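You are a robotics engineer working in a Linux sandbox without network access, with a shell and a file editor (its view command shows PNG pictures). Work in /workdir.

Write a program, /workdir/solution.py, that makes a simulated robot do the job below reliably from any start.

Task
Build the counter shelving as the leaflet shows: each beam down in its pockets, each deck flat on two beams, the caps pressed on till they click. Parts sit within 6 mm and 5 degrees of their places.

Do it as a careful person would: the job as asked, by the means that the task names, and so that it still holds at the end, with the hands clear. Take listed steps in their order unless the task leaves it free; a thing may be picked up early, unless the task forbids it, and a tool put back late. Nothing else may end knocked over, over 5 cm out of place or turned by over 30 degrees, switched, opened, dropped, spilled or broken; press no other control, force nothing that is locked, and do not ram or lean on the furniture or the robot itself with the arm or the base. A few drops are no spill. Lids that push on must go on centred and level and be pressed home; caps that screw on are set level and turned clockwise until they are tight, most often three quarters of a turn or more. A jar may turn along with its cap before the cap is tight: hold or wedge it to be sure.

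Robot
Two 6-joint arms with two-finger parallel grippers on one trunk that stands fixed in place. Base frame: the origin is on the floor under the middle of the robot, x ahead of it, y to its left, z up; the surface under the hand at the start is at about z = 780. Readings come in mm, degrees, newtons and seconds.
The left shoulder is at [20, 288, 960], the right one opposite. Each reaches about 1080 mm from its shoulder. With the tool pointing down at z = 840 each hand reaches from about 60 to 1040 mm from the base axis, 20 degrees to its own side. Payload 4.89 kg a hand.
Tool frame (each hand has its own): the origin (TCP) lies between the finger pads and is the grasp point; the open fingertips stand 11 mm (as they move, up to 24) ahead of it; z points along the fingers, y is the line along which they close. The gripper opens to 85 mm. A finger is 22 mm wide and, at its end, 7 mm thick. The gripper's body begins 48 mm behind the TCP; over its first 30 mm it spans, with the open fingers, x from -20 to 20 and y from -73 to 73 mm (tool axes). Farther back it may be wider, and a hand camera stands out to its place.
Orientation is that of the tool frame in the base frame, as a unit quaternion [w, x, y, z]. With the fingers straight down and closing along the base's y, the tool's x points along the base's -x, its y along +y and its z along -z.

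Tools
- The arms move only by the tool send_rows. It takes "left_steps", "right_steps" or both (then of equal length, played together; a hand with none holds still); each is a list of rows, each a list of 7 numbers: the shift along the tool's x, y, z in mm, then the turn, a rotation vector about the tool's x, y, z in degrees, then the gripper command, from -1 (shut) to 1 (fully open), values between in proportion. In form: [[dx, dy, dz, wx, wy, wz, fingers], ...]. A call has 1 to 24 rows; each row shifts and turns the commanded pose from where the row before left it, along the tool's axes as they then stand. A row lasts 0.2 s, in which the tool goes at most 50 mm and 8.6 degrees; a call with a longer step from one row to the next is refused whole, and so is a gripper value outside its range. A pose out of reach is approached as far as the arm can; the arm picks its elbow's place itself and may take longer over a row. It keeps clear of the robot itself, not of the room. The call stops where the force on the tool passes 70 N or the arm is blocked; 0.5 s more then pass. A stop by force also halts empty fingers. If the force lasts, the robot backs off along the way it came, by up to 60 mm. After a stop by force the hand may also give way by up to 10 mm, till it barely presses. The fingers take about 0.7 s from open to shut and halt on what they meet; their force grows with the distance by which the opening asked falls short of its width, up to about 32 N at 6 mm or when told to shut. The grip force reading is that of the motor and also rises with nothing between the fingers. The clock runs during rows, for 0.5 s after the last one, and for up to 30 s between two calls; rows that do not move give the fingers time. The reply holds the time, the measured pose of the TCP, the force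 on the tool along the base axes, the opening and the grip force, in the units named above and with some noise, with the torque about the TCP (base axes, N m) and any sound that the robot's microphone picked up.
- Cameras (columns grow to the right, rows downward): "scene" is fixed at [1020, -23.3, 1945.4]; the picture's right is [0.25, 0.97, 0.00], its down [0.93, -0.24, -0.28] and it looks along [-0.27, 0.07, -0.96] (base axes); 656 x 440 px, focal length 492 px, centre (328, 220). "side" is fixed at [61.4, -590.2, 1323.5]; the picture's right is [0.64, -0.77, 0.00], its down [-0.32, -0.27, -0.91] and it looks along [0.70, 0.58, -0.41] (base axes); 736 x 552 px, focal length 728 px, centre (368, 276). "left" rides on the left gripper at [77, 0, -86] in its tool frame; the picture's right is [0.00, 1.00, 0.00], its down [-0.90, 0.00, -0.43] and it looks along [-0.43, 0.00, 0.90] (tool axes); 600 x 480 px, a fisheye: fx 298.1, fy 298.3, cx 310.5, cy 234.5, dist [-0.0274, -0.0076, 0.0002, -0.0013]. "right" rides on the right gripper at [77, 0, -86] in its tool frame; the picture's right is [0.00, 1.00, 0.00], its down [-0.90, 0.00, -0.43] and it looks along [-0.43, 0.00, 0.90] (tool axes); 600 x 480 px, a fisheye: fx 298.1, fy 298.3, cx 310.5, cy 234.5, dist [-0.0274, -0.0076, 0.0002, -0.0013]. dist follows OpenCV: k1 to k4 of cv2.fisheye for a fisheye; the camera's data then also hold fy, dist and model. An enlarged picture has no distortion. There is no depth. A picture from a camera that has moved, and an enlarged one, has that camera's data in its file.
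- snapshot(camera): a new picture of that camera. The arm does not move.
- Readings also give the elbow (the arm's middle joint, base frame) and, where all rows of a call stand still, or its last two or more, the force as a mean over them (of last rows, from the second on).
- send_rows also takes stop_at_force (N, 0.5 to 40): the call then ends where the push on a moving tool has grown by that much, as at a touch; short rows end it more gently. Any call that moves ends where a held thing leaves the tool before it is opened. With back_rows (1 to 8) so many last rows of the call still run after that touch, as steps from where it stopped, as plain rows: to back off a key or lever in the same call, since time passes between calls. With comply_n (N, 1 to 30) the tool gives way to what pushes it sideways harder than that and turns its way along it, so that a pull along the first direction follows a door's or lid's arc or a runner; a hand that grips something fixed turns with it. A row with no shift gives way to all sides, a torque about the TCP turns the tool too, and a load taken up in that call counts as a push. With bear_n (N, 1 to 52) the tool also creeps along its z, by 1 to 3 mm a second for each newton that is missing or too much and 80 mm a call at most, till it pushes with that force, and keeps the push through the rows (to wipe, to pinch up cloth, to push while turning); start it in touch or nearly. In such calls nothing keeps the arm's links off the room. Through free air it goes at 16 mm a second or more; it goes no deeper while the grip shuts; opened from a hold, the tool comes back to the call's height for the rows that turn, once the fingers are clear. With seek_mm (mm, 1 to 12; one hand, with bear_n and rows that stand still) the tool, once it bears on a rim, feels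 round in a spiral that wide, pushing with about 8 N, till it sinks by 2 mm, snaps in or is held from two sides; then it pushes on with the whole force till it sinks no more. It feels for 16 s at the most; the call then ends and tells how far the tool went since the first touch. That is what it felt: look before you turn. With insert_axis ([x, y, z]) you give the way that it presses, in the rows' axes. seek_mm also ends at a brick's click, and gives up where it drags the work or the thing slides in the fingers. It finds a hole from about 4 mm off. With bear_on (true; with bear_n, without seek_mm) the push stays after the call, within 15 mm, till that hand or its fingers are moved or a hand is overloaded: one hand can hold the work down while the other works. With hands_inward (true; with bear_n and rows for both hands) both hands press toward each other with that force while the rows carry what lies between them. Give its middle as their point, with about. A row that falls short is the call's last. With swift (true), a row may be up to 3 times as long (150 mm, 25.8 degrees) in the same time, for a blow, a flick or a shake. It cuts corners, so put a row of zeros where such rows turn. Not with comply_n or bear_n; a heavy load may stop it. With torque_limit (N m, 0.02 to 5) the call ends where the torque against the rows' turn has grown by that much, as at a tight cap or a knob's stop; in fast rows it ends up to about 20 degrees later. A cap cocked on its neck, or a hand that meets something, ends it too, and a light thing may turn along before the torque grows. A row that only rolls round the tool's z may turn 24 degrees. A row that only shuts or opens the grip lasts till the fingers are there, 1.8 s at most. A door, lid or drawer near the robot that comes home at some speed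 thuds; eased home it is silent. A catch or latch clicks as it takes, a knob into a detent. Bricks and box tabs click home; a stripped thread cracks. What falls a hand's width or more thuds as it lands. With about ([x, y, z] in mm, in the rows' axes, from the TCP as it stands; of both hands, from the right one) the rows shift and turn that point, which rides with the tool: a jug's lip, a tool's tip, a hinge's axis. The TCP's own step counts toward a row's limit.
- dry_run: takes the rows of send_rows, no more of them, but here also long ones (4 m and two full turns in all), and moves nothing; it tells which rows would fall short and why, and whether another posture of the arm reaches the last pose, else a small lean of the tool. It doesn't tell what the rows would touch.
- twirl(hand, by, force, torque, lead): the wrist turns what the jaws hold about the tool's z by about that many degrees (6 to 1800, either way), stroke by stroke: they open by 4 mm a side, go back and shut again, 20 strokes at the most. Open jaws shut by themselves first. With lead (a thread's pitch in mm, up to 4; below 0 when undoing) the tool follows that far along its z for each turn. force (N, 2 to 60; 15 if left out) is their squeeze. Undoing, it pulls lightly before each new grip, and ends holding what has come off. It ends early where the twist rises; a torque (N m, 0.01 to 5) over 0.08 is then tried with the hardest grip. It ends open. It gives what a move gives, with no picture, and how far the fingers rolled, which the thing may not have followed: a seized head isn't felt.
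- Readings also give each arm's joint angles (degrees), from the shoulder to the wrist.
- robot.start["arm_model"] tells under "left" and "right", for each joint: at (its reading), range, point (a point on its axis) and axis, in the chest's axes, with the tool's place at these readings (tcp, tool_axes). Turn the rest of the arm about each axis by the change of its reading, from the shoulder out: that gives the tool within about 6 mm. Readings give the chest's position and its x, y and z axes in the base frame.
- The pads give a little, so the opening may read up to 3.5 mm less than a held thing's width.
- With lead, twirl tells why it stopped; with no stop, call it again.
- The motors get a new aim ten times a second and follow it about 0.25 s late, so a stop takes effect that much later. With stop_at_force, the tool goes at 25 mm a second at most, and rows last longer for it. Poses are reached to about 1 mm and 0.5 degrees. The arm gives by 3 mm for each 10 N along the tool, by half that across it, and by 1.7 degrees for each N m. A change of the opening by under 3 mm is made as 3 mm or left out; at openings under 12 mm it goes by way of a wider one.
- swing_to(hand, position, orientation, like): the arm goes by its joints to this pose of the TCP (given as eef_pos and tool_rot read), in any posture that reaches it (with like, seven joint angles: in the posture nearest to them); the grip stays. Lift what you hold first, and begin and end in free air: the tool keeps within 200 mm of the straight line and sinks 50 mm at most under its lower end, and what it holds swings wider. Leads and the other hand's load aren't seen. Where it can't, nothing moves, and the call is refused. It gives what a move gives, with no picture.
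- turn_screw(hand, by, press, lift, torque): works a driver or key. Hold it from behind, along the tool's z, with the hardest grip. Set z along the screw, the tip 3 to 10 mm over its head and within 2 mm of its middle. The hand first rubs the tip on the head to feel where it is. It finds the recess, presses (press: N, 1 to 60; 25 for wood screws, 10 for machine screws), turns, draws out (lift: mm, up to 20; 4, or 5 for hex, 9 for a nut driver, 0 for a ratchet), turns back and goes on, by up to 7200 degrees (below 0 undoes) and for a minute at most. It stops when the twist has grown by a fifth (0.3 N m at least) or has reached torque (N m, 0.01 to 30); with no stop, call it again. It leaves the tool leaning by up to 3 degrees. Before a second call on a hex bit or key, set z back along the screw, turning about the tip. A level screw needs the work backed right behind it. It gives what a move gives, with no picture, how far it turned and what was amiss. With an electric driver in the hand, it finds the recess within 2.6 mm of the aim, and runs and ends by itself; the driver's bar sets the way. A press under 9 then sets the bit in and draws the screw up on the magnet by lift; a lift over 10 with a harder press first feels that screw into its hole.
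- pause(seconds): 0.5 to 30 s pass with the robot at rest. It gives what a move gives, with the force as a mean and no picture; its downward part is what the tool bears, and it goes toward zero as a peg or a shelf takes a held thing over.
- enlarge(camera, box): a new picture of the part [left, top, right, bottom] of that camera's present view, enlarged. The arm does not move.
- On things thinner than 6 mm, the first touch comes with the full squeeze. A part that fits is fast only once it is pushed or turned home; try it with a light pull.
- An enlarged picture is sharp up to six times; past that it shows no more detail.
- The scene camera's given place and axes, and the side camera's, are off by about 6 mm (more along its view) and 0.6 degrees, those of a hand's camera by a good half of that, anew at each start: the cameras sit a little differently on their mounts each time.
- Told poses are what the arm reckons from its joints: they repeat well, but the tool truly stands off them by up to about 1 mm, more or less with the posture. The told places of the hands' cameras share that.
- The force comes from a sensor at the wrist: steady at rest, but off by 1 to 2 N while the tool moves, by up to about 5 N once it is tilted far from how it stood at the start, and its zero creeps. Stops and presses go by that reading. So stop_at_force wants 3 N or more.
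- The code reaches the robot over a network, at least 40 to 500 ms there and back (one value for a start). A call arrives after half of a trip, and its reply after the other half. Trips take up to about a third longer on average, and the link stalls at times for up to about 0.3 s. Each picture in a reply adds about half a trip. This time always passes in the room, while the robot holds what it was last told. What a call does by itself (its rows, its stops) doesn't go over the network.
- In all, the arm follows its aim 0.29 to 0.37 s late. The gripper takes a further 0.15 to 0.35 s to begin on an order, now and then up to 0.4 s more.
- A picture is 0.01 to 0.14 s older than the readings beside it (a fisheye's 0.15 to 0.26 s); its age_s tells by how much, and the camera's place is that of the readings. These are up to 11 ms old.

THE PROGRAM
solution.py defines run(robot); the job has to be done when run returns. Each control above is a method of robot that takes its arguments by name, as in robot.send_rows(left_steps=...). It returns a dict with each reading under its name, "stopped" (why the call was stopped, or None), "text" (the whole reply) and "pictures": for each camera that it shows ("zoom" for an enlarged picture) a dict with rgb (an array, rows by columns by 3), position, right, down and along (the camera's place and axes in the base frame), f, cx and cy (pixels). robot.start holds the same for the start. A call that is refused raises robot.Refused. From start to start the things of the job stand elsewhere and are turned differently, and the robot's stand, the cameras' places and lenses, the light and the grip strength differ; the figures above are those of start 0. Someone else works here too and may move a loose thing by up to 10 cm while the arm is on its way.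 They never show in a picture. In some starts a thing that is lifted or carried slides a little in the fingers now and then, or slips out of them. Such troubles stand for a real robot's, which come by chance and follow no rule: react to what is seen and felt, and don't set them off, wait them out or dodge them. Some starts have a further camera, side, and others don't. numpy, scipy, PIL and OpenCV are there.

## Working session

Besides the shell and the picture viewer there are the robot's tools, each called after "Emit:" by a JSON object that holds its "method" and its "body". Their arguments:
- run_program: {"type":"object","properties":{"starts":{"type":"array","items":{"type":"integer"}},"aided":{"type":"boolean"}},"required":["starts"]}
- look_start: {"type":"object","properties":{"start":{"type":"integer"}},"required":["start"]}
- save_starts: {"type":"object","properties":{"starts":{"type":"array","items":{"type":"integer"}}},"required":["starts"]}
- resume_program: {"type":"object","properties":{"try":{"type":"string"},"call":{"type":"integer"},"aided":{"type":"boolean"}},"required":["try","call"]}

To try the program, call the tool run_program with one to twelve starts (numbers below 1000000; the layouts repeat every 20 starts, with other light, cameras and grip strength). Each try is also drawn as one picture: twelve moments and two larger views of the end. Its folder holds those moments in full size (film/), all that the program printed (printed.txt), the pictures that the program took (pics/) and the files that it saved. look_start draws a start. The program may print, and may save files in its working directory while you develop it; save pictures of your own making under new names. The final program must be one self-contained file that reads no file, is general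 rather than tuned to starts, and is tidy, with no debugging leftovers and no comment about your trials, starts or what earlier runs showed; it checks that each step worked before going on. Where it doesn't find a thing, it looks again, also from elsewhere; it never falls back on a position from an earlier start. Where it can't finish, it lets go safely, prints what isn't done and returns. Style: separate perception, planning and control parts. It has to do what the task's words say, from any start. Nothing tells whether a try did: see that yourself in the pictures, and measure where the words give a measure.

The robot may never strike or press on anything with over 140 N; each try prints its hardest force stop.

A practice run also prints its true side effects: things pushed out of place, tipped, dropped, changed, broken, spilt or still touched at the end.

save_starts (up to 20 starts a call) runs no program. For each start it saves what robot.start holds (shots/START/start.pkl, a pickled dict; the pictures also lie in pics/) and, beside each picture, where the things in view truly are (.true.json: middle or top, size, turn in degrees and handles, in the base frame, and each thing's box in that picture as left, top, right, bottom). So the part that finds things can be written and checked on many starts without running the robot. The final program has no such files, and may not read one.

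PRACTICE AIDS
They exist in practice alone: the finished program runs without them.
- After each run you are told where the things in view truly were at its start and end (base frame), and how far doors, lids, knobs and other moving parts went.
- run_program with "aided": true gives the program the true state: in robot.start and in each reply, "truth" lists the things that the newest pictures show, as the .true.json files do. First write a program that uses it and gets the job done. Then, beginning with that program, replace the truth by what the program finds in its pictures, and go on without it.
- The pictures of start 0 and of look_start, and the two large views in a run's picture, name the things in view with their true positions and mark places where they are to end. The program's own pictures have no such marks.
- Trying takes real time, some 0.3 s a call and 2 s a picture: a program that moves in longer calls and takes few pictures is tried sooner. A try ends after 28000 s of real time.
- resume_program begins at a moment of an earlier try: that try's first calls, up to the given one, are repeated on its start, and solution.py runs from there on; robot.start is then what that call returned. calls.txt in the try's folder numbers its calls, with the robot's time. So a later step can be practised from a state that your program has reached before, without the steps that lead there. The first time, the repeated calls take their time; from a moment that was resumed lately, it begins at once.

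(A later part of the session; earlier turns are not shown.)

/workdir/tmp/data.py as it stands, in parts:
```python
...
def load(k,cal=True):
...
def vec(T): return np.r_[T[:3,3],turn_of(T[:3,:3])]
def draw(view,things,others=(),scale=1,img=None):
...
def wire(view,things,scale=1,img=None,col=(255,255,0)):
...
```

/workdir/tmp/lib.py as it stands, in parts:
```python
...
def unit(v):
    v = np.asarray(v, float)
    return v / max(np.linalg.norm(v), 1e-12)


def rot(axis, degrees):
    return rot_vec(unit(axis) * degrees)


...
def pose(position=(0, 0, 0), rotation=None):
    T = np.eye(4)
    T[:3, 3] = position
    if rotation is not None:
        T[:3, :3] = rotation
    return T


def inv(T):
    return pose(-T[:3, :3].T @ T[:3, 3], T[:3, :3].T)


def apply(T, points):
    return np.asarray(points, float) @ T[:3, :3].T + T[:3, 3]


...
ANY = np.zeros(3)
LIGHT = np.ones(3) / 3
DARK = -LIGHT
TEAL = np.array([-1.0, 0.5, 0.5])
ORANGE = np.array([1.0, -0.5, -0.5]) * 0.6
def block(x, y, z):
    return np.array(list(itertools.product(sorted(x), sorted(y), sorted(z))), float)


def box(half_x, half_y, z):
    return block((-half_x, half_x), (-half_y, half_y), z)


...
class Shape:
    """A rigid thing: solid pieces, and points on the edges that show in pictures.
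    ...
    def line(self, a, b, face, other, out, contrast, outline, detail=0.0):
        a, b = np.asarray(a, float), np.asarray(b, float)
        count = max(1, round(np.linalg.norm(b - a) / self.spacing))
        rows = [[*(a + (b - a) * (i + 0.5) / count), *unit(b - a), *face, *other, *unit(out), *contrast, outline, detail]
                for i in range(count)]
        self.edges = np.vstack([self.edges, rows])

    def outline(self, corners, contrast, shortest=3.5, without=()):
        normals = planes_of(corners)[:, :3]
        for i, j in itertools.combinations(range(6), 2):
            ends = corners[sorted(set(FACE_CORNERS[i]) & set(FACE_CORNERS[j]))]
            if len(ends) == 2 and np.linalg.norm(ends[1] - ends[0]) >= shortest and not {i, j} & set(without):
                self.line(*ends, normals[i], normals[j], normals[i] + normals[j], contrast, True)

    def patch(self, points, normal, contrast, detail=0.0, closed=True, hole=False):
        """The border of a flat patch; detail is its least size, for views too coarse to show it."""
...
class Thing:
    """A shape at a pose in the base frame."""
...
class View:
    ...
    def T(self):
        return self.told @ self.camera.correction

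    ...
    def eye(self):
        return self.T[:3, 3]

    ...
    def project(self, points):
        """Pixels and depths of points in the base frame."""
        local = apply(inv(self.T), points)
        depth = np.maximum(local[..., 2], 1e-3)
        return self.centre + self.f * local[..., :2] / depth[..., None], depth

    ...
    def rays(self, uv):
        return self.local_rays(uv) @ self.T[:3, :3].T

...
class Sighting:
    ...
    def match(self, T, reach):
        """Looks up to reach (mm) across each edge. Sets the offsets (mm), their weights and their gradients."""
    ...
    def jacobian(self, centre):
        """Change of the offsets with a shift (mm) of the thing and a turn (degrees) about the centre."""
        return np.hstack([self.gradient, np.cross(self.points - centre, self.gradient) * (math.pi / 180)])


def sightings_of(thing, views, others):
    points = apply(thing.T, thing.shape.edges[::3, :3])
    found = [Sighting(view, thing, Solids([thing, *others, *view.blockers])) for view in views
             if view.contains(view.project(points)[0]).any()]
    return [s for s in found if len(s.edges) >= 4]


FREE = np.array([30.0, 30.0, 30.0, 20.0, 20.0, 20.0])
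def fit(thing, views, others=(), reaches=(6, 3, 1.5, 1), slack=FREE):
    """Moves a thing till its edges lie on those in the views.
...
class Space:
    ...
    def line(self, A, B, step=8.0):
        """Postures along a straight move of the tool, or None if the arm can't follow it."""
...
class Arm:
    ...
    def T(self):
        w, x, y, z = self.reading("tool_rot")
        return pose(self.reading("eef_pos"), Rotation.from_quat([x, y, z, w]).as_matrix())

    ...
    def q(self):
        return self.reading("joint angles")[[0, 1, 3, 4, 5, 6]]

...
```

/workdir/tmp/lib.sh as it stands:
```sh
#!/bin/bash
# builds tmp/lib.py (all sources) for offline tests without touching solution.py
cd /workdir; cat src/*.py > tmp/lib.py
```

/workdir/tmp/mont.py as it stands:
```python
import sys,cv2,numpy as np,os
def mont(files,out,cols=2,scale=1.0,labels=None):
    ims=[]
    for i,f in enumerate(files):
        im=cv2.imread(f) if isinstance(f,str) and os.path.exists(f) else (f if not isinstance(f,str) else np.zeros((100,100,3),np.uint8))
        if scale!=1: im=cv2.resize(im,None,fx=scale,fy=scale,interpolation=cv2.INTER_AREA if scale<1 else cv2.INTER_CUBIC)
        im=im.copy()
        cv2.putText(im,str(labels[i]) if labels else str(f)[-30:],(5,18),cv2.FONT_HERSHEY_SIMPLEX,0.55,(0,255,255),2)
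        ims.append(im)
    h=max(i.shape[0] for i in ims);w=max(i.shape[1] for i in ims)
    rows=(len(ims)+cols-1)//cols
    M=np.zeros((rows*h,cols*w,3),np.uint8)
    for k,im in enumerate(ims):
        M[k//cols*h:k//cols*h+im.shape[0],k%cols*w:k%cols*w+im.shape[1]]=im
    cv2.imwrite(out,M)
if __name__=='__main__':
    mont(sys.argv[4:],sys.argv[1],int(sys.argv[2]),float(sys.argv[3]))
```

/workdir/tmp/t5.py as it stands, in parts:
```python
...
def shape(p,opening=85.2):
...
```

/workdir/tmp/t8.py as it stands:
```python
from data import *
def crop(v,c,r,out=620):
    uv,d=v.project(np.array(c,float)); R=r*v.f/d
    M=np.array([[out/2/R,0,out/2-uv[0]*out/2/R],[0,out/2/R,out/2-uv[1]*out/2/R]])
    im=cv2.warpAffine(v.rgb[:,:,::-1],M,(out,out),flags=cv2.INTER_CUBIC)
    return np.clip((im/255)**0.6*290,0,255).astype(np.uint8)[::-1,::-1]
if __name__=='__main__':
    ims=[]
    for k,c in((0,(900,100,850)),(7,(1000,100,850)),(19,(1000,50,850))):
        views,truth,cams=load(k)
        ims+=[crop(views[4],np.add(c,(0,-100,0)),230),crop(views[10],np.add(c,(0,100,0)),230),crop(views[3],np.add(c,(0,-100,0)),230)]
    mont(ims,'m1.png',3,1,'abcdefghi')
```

View /workdir/tmp/m1.png

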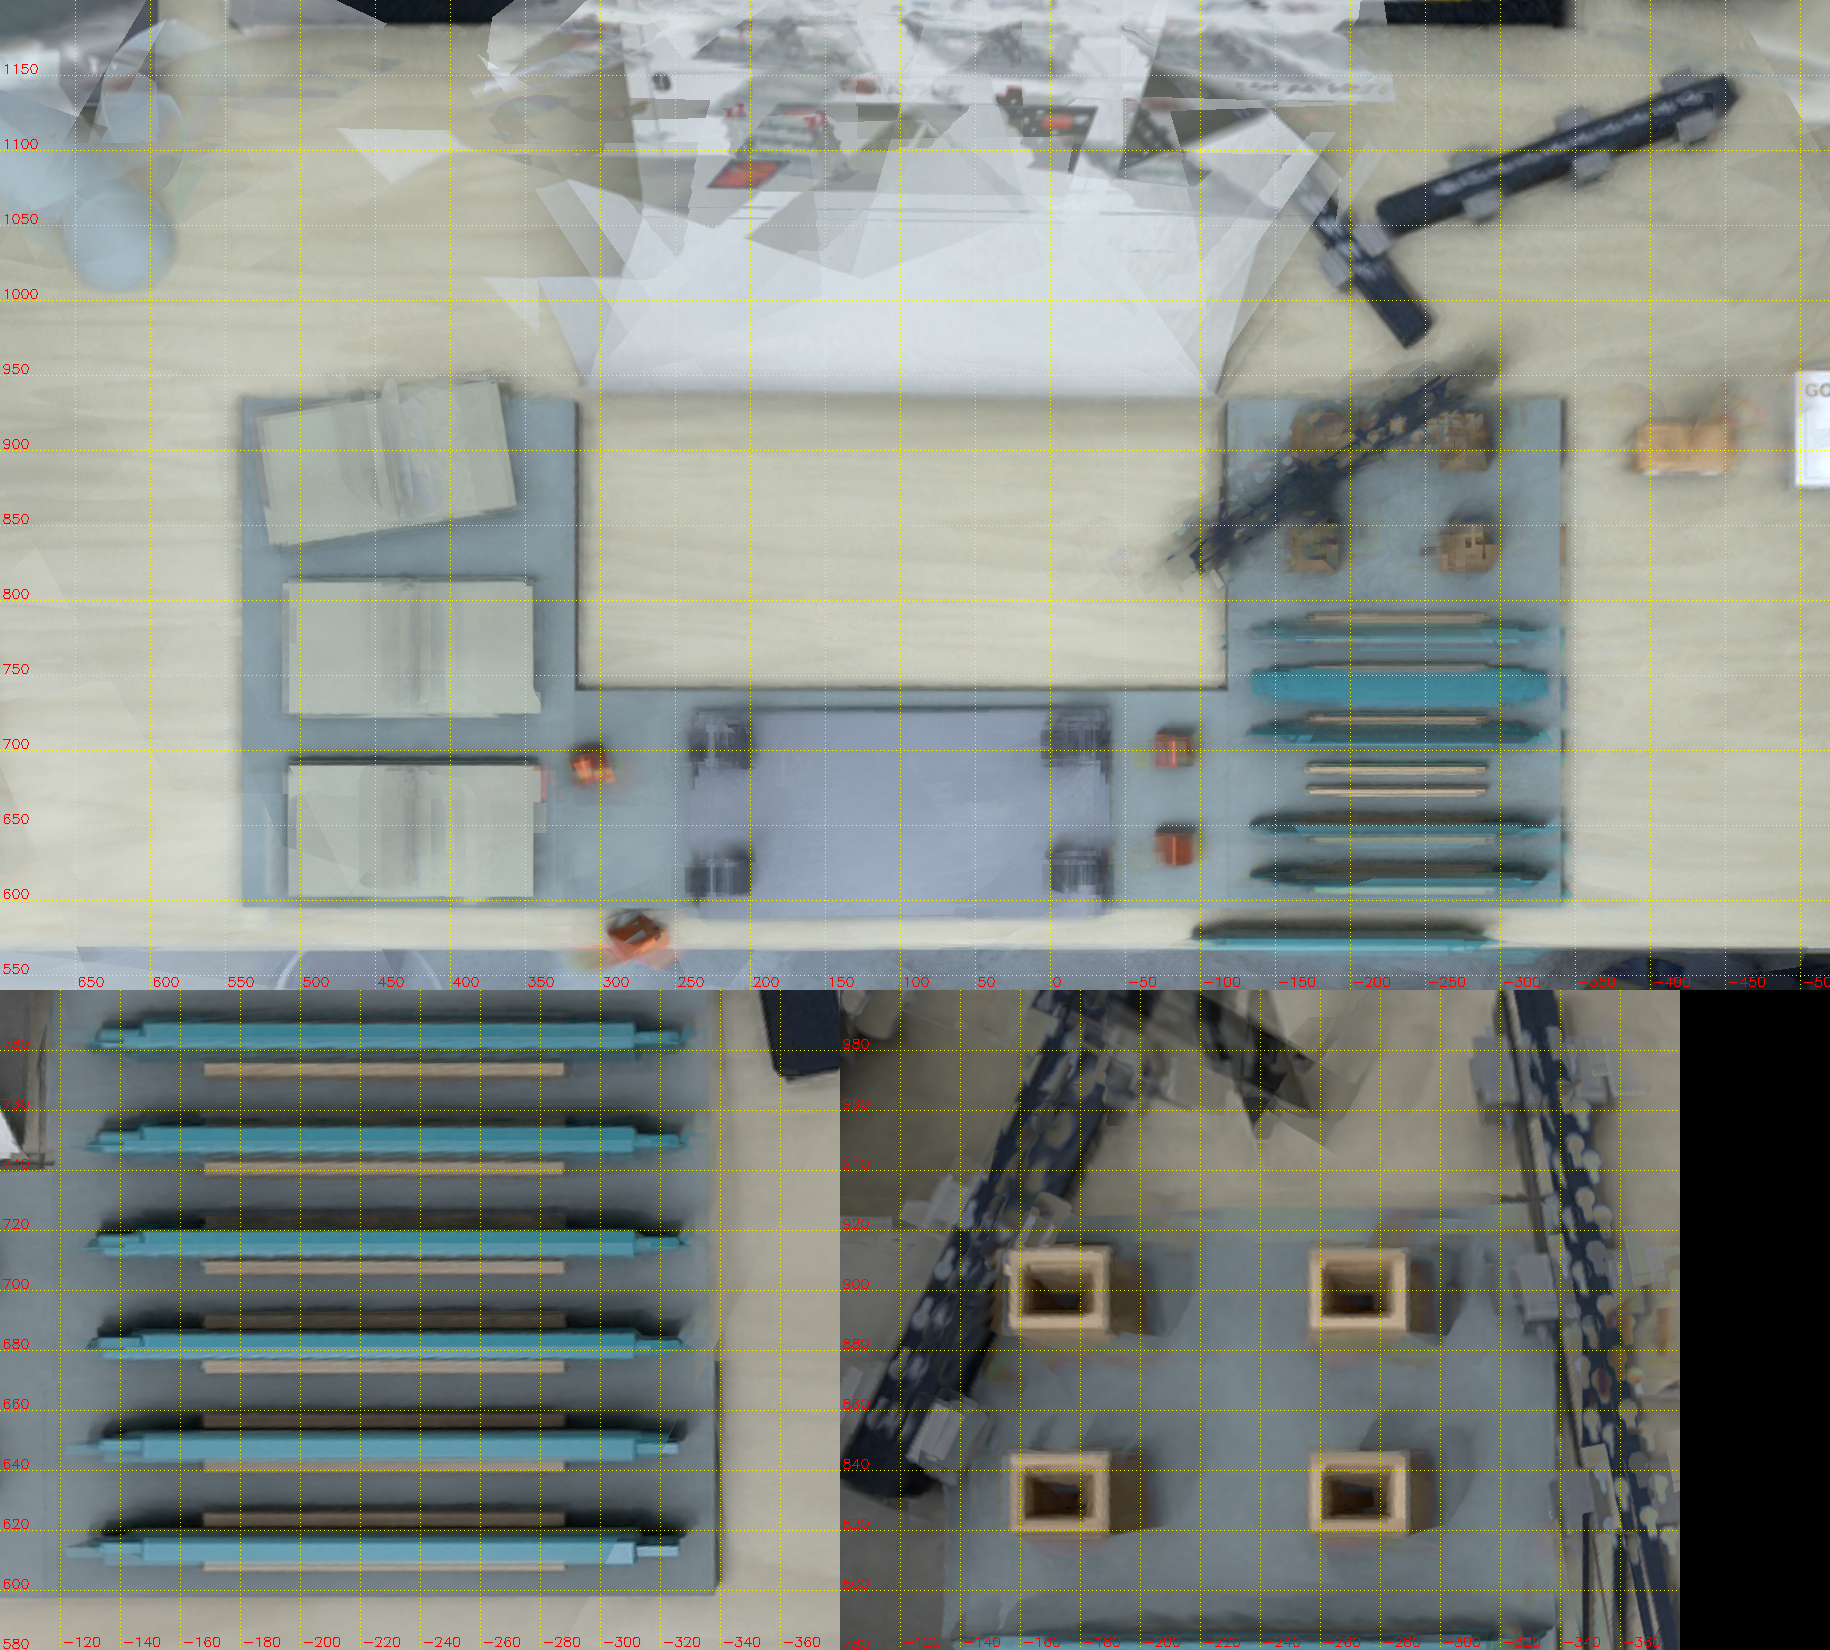

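```bash
cd /workdir/tmp && cat >> data.py <<'EOF'
def refine(factory,p,cases,rounds=4,fixed=(),slack=FREE,reach0=(6,3,1.5,1)):
    """cases: list of [views,T,others]"""
    p=np.array(p,float)
    for it in range(rounds):
        sh=factory(p); sh2=[factory(p+1e-4*e) for e in np.eye(len(p))]
        H=np.eye(len(p))*.01; g=np.zeros(len(p)); sc=[]
        sh.edges=np.c_[sh.edges,np.arange(len(sh.edges))]
        for c in cases:
            t=fit(Thing(sh,c[1]),c[0],c[2],reach0 if it<2 else (2,1),slack); sc.append(t.score)
            if t.score<.15: continue
            c[1]=t.T; S=sightings_of(t,c[0],c[2]); reach=reach0[0] if it==0 else 3 if it==1 else 1.5
            for s in S: s.match(t.T,reach)
            off=np.concatenate([s.offset for s in S]); w=np.concatenate([s.weight for s in S])/(1+(off/max(reach/2.5,.7))**2)**2
            G=np.vstack([s.gradient for s in S])@t.T[:3,:3]; idx=np.concatenate([s.edges[:,20] for s in S]).astype(int)
            Jp=np.stack([(G*(q.edges[idx,:3]-sh.edges[idx,:3])).sum(1)/1e-4 for q in sh2],1)
            Jt=np.vstack([s.jacobian(t.at) for s in S]); Jt=np.hstack([Jt[:,:3]@t.T[:3,:3],Jt[:,3:]@t.T[:3,:3]])
            P=np.linalg.solve((Jt.T*w)@Jt+np.diag(slack**-2.),(Jt.T*w)); Jr=Jp-Jt@(P@Jp); r=off-Jt@(P@off)
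            H+=(Jr.T*w)@Jr; g+=(Jr.T*w)@r
        for i in fixed: H[i,i]+=1e9
        p=p+np.linalg.solve(H,g); print(p,round(np.mean(sc),3),round(np.min(sc),2))
    return p
def centre(truth):
    b=np.array([x['centre'] for x in truth if 'beam' in x['name']])
    return np.array([50*round((np.median(b[:,0])-698)/70)+658,50*round((np.median(b[:,1])+330)/50),0.])
EOF
cat > t9.py <<'EOF'
from data import *
def stand(p):
    W,D,L,al,th=p
    R=rot(Y,-al); panel=block((0,L),(-W,W),(0,th))@R.T+(0,0,th*.5); plate=block((0,D),(-W,W),(0,th))
    sh=Shape('stand',[panel,plate],14.)
    sh.outline(panel,LIGHT); sh.outline(plate,LIGHT); return sh
def tray(p):
    x0,x1,x2,W,C,ry,rx,rp,rg,rh,hx0,hx1,hy0,hy1,hh,ha,hb=p
    mats=[block((x0,x1),(s*C,s*W),(-8,0)) for s in(-1,1)]+[block((x0,x2),(-C,C),(-8,0))]
    rails=[block((rx+rp*k+s*rg-2,rx+rp*k+s*rg+2),(ry-60,ry+60),(0,rh)) for k in range(6) for s in(-1,1)]
    hold=[box(ha,hb,(0,hh))+(x,y,0) for x in(hx0,hx1) for y in(hy0,hy1)]
    sh=Shape('tray',mats+rails+hold,23.)
    ring=[(x0,-W),(x1,-W),(x1,-C),(x2,-C),(x2,C),(x1,C),(x1,W),(x0,W)]
    for a,b in zip(ring,ring[1:]+ring[:1]):
        o=np.cross(Z,np.r_[np.subtract(b,a),0])*-1
        sh.line((*a,0),(*b,0),Z,unit(o),o,TEAL*.8+DARK*.3,True); sh.line((*a,-8),(*b,-8),-Z,unit(o),o,TEAL*.8+DARK*.3,True)
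    sh.spacing=17.
    for r in rails: sh.outline(r,ORANGE,without=(4,))
    sh.spacing=7.
    for h in hold: sh.outline(h,ORANGE)
    return sh
def base(p):
    a,b,h,sx,sy,px,py,ia,ib=p
    plate=box(px,py,(-6,0)); so=[box(a,b,(0,h))+(sx*i,sy*j,0) for i in(-1,1) for j in(-1,1)]
    sh=Shape('base',[plate]+so,5.)
    for s in so:
        m=s[1::2].mean(0); sh.patch(s[[1,3,7,5]],Z,LIGHT); sh.patch(box(ia,ib,(0,0))[[1,3,7,5]]+m,Z,LIGHT,2.,hole=True); sh.outline(s,DARK,without=(5,))
    sh.spacing=15.; sh.patch(plate[[1,3,7,5]],Z,ANY); return sh
D={k:load(k) for k in (0,1,3,4,5,7,8,13,15,19)}
cs=[]
for k,(v,tr,_) in D.items():
    c=centre(tr)
    cs.append([v,pose(c+(276,0,960),rot(Y,90)) if k in(1,2,3,7,15,19) else pose(c+(100,0,780)),[]])
p=refine(stand,[210,180.3,290.3,59,3],cs,6,reach0=(25,15,8,4,2))
for k,c in zip(D,cs): print(k,vec(c[1])-np.r_[centre(D[k][1]),0,0,0])
st=[Thing(stand(p),c[1]) for c in cs]
mont([draw(D[k][0][i],[s],scale=1.3) for k,s in zip(D,st) if k in(0,7) for i in(1,4,10)],'m1.png',3,1,'abcdef')
cs=[[v,pose(centre(tr)+(0,0,788)),[s]] for (v,tr,_),s in zip(D.values(),st)]
p=refine(tray,[-62,278,84,440,217,-328,-43,33.1,7.5,6,174.5,242,-273,-373,30,13.5,16.5],cs,4,fixed=(0,))
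print(np.array([vec(c[1])-np.r_[centre(D[k][1]),0,0,0] for k,c in zip(D,cs)]))
cs=[[v,pose(centre(tr)+(0,0,794)),[s]] for (v,tr,_),s in zip(D.values(),st)]
p=refine(base,[10.8,13.8,35,40,110,67,138,9.3,12.3],cs,4)
print(np.array([vec(c[1])-np.r_[centre(D[k][1]),0,0,0] for k,c in zip(D,cs)]))
EOF
python3 t9.py
```

```text
[210.28 185.85 295.04  57.92   2.86] 0.544 0.41
[210.13 186.8  296.51  58.06   2.41] 0.583 0.47
[210.07 187.19 297.41  58.08   2.24] 0.603 0.49
[210.02 187.52 298.12  58.1    2.1 ] 0.613 0.49
[209.98 187.79 298.52  58.13   1.99] 0.625 0.49
[209.96 188.02 298.83  58.16   1.89] 0.632 0.49
0 [ 93.59   0.3  785.97   0.11  -1.79  -0.91]
1 [272.17  -3.72 972.2    0.68  87.78  -0.78]
3 [261.77  -7.29 977.38   1.98  84.91  -2.12]
4 [ 91.12   1.44 785.82   0.01  -1.79  -1.64]
5 [ 83.36   2.42 794.47  -0.1    0.71  -3.27]
7 [275.14  -0.7  971.31   0.85  87.84  -0.42]
8 [ 93.83   5.83 784.31   0.01  -1.9   -1.44]
13 [ 93.17   1.73 786.56   0.08  -1.77  -0.44]
15 [273.95  -6.2  973.51  -2.87  83.06   3.  ]
19 [274.23   2.89 969.94  -3.21  85.88   4.66]
[ -62.    278.28   85.06  440.1   217.45 -328.7   -42.47   33.04    7.24    8.14  174.78  242.5  -273.71 -373.66   30.15   13.52   16.39] 0.352 0.3
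[ -62.    278.32   85.41  440.14  217.64 -329.02  -42.29   33.04    7.25    8.46  174.84  242.6  -273.98 -373.84   30.28   13.45   16.27] 0.374 0.32
[ -62.    278.29   85.51  440.08  217.7  -329.18  -42.27   33.05    7.28    8.51  174.85  242.62 -274.09 -373.94   30.3    13.42   16.23] 0.377 0.32
[ -62.    278.25   85.58  440.    217.77 -329.33  -42.25   33.06    7.3     8.53  174.86  242.63 -274.21 -374.05   30.31   13.4    16.21] 0.377 0.32
[[ -0.41  -0.83 788.62   0.01   0.14   0.03]
 [  0.18  -0.38 788.74   0.03  -0.03  -0.01]
 [  0.54  -0.72 788.3    0.13  -0.32   0.08]
 [ -0.    -1.14 788.49   0.06   0.07   0.02]
 [ -0.51   0.11 788.41  -0.06   0.17   0.01]
 [ -1.11  -1.07 788.28   0.06  -0.07  -0.01]
 [  0.05   1.04 787.88   0.    -0.02   0.06]
 [ -0.13   1.03 789.7   -0.09   0.37   0.03]
 [ -0.94  -0.22 788.04   0.01   0.13  -0.07]
 [  0.18  -1.31 788.45   0.09  -0.11  -0.11]]
[ 10.93  13.86  34.4   40.02 110.    67.39 139.12   9.3   12.3 ] 0.571 0.51
[ 10.94  13.88  34.1   40.   109.99  67.39 139.26   9.3   12.3 ] 0.595 0.52
[ 10.95  13.89  33.97  39.99 109.98  67.38 139.3    9.3   12.3 ] 0.595 0.52
[ 10.95  13.9   33.87  39.98 109.97  67.37 139.33   9.3   12.3 ] 0.596 0.52
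[[  0.15  -0.57 796.43   0.11   0.27  -0.53]
 [ -0.16   1.35 796.26  -0.     0.33   1.81]
 [ -2.51  -0.09 796.38  -0.03   0.34   0.  ]
 [  0.27  -0.77 796.11   0.18   0.35  -0.38]
 [  0.97   0.02 796.74   0.02   0.31  -0.72]
 [  0.2   -0.2  796.16   0.02   0.4    0.39]
 [  1.28   1.77 795.53  -0.3    0.06  -0.15]
 [  0.1    0.89 796.93  -0.01   0.37  -0.57]
 [ -1.1    0.09 796.07   0.05   0.23  -0.19]
 [ -0.47  -0.58 795.14   0.04   0.07   0.1 ]]
```

View /workdir/tmp/m1.png

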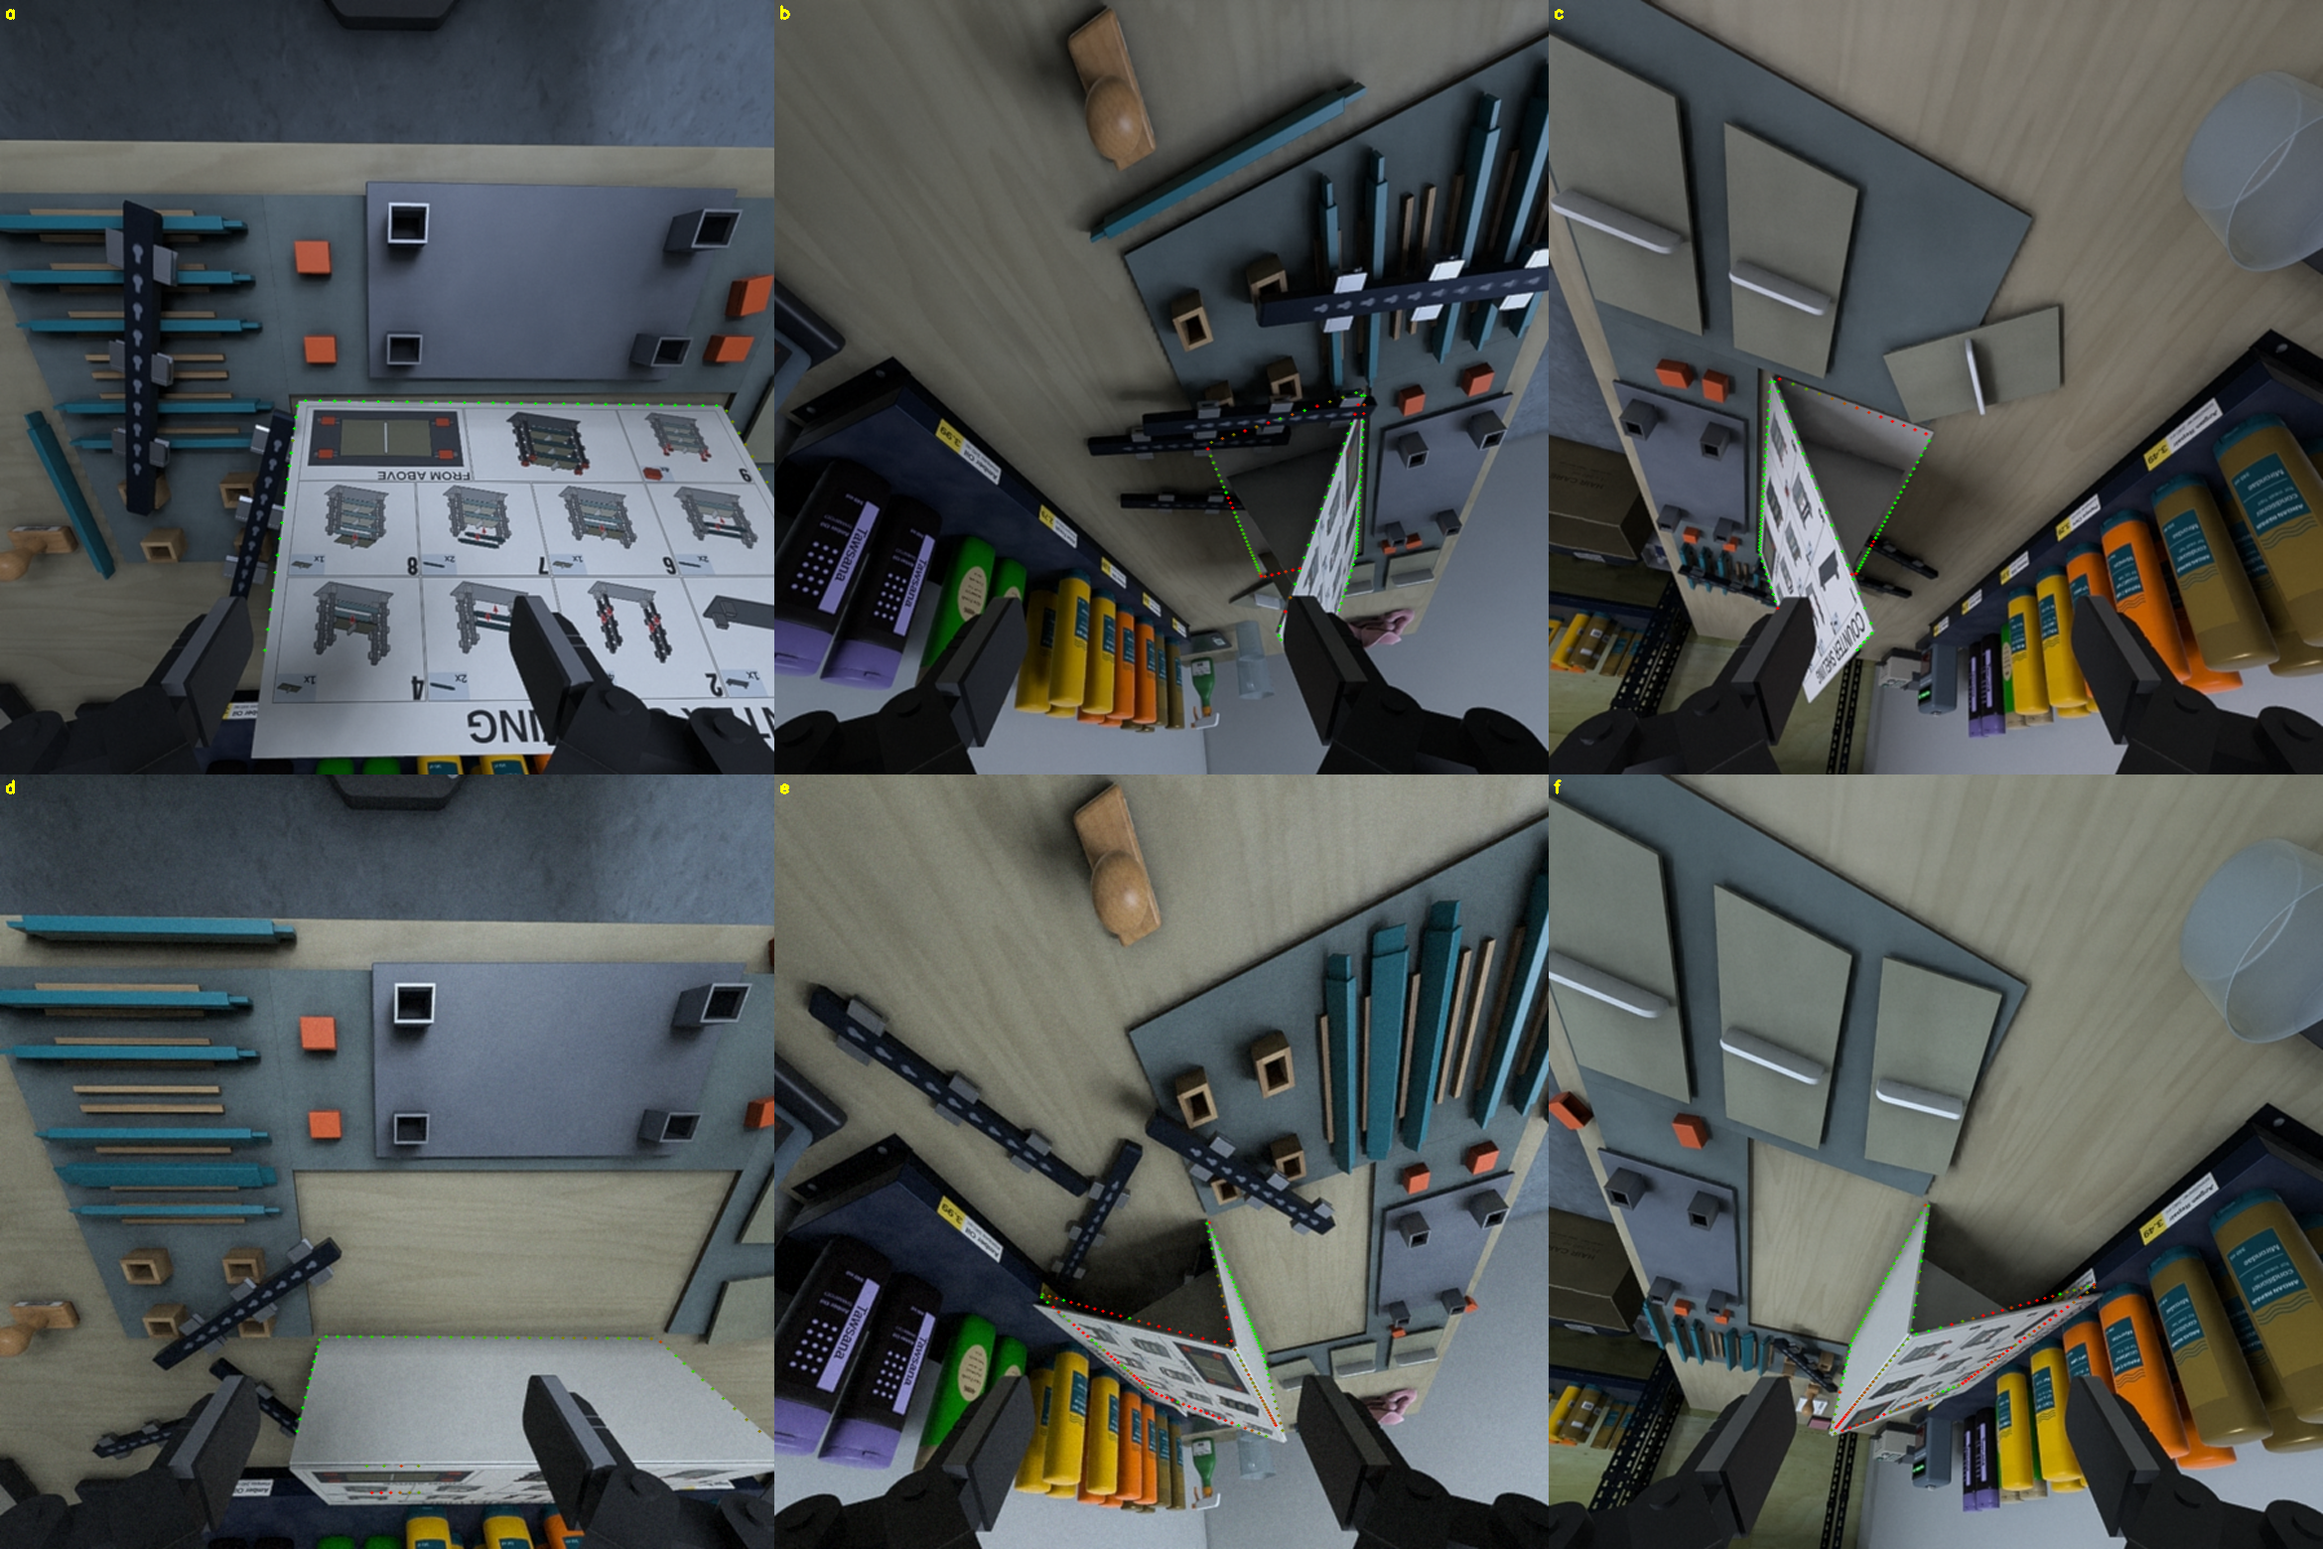

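```bash
cd /workdir/tmp && cat > t10.py <<'EOF'
from data import *
def stand(p):
    W,D,L,al,th,z0=p
    R=rot(Y,-al); panel=block((0,L),(-W,W),(-th,0))@R.T+(0,0,z0); plate=block((0,D),(-W,W),(0,th))
    sh=Shape('stand',[panel,plate],14.)
    sh.outline(panel,LIGHT); sh.outline(plate,LIGHT); return sh
D={k:load(k) for k in (0,1,2,3,4,7,8,13,15,19)}
cs=[]
for k,(v,tr,_) in D.items():
    c=centre(tr)
    cs.append([v,pose(c+(276,0,970),rot(Y,89)) if k in(1,2,3,7,15,19) else pose(c+(92,0,780)),[]])
p=refine(stand,[210,188.3,300.3,60,3,4],cs,6,reach0=(15,8,4,2),fixed=(4,))
for k,c in zip(D,cs): print(k,vec(c[1])-np.r_[centre(D[k][1]),0,0,0], apply(c[1],stand(p).solids[1])[:,2].min().round(1),apply(c[1],stand(p).solids[0])[:,2].min().round(1))
st=[Thing(stand(p),c[1]) for c in cs]
# gusset corners: intersect rays with planes y=const
v=D[7][0][4]; s=st[5]
def onplane(v,uv,T,y):
    r=v.rays(np.array([uv],float))[0]; e=apply(inv(T),v.eye); r=r@T[:3,:3]; return e+r*(y-e[1])/r[1]
def onz(v,uv,T,z):
    r=v.rays(np.array([uv],float))[0]; e=apply(inv(T),v.eye); r=r@T[:3,:3]; return e+r*(z-e[2])/r[2]
print(onz(D[0][0][4],((1238-780)/1.3,480/1.3),st[0].T,3))
g=[]
for G in (126,):
  for s in(-1,1):
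    tri=np.array([[0,0,3],[180,0,3],[178,0,6],[90,0,156]])
    g.append(np.array([tri[i]+(0,s*G+d,0) for i,d in ((0,-1.5),(3,-1.5),(0,1.5),(3,1.5),(1,-1.5),(2,-1.5),(1,1.5),(2,1.5))],float))
sh=Shape('g',list(st[0].shape.solids)+g)
from t8 import crop
ims=[]
for k,i,c in((0,4,(900,0,850)),(0,10,(900,200,850)),(7,4,(1000,0,850)),(7,10,(1000,200,850))):
    v=copy.copy(D[k][0][i]); im=wire(v,[Thing(sh,st[list(D).index(k)].T)],3); uv=v.project(np.array(c,float))[0]*3
    ims.append(np.clip((cv2.getRectSubPix(im,(800,800),tuple(uv))/255)**.6*290,0,255).astype(np.uint8)[::-1,::-1])
mont(ims,'m1.png',2,1,'abcdef')
EOF
python3 t10.py
```

```text
[210.21 191.3  299.99  60.36   3.     1.86] 0.649 0.38
[209.86 191.58 299.68  60.41   3.     2.27] 0.72 0.62
[209.76 191.66 299.54  60.42   3.     2.35] 0.758 0.66
[209.69 191.73 299.41  60.42   3.     2.43] 0.759 0.66
[209.65 191.78 299.31  60.42   3.     2.49] 0.759 0.66
[209.63 191.82 299.23  60.42   3.     2.53] 0.76 0.66
0 [ 92.08  -0.03 784.73   0.04   0.32  -0.86] 783.5 785.6
1 [269.88  -3.7  975.45   0.63  87.07  -0.82] 783.5 838.3
2 [285.8   -6.28 974.46  -2.07  86.91   2.3 ] 782.7 838.1
3 [265.96  -7.15 975.07   2.1   86.74  -2.26] 783.5 839.6
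4 [ 89.47   1.56 785.01   0.05   0.21  -1.66] 784.1 785.9
7 [272.29   0.44 975.29   0.6   87.05  -0.85] 783.2 838.1
8 [ 92.22   6.47 783.68   0.19   0.31  -1.41] 782.0 784.0
13 [ 91.62   1.48 786.16   0.02   0.18  -0.47] 785.5 787.1
15 [277.87  -6.4  972.98  -2.87  85.28   2.98] 781.5 844.2
19 [272.57   3.59 973.9   -3.63  85.39   4.26] 781.9 844.1
[ 177.28 -128.22    3.  ]
```

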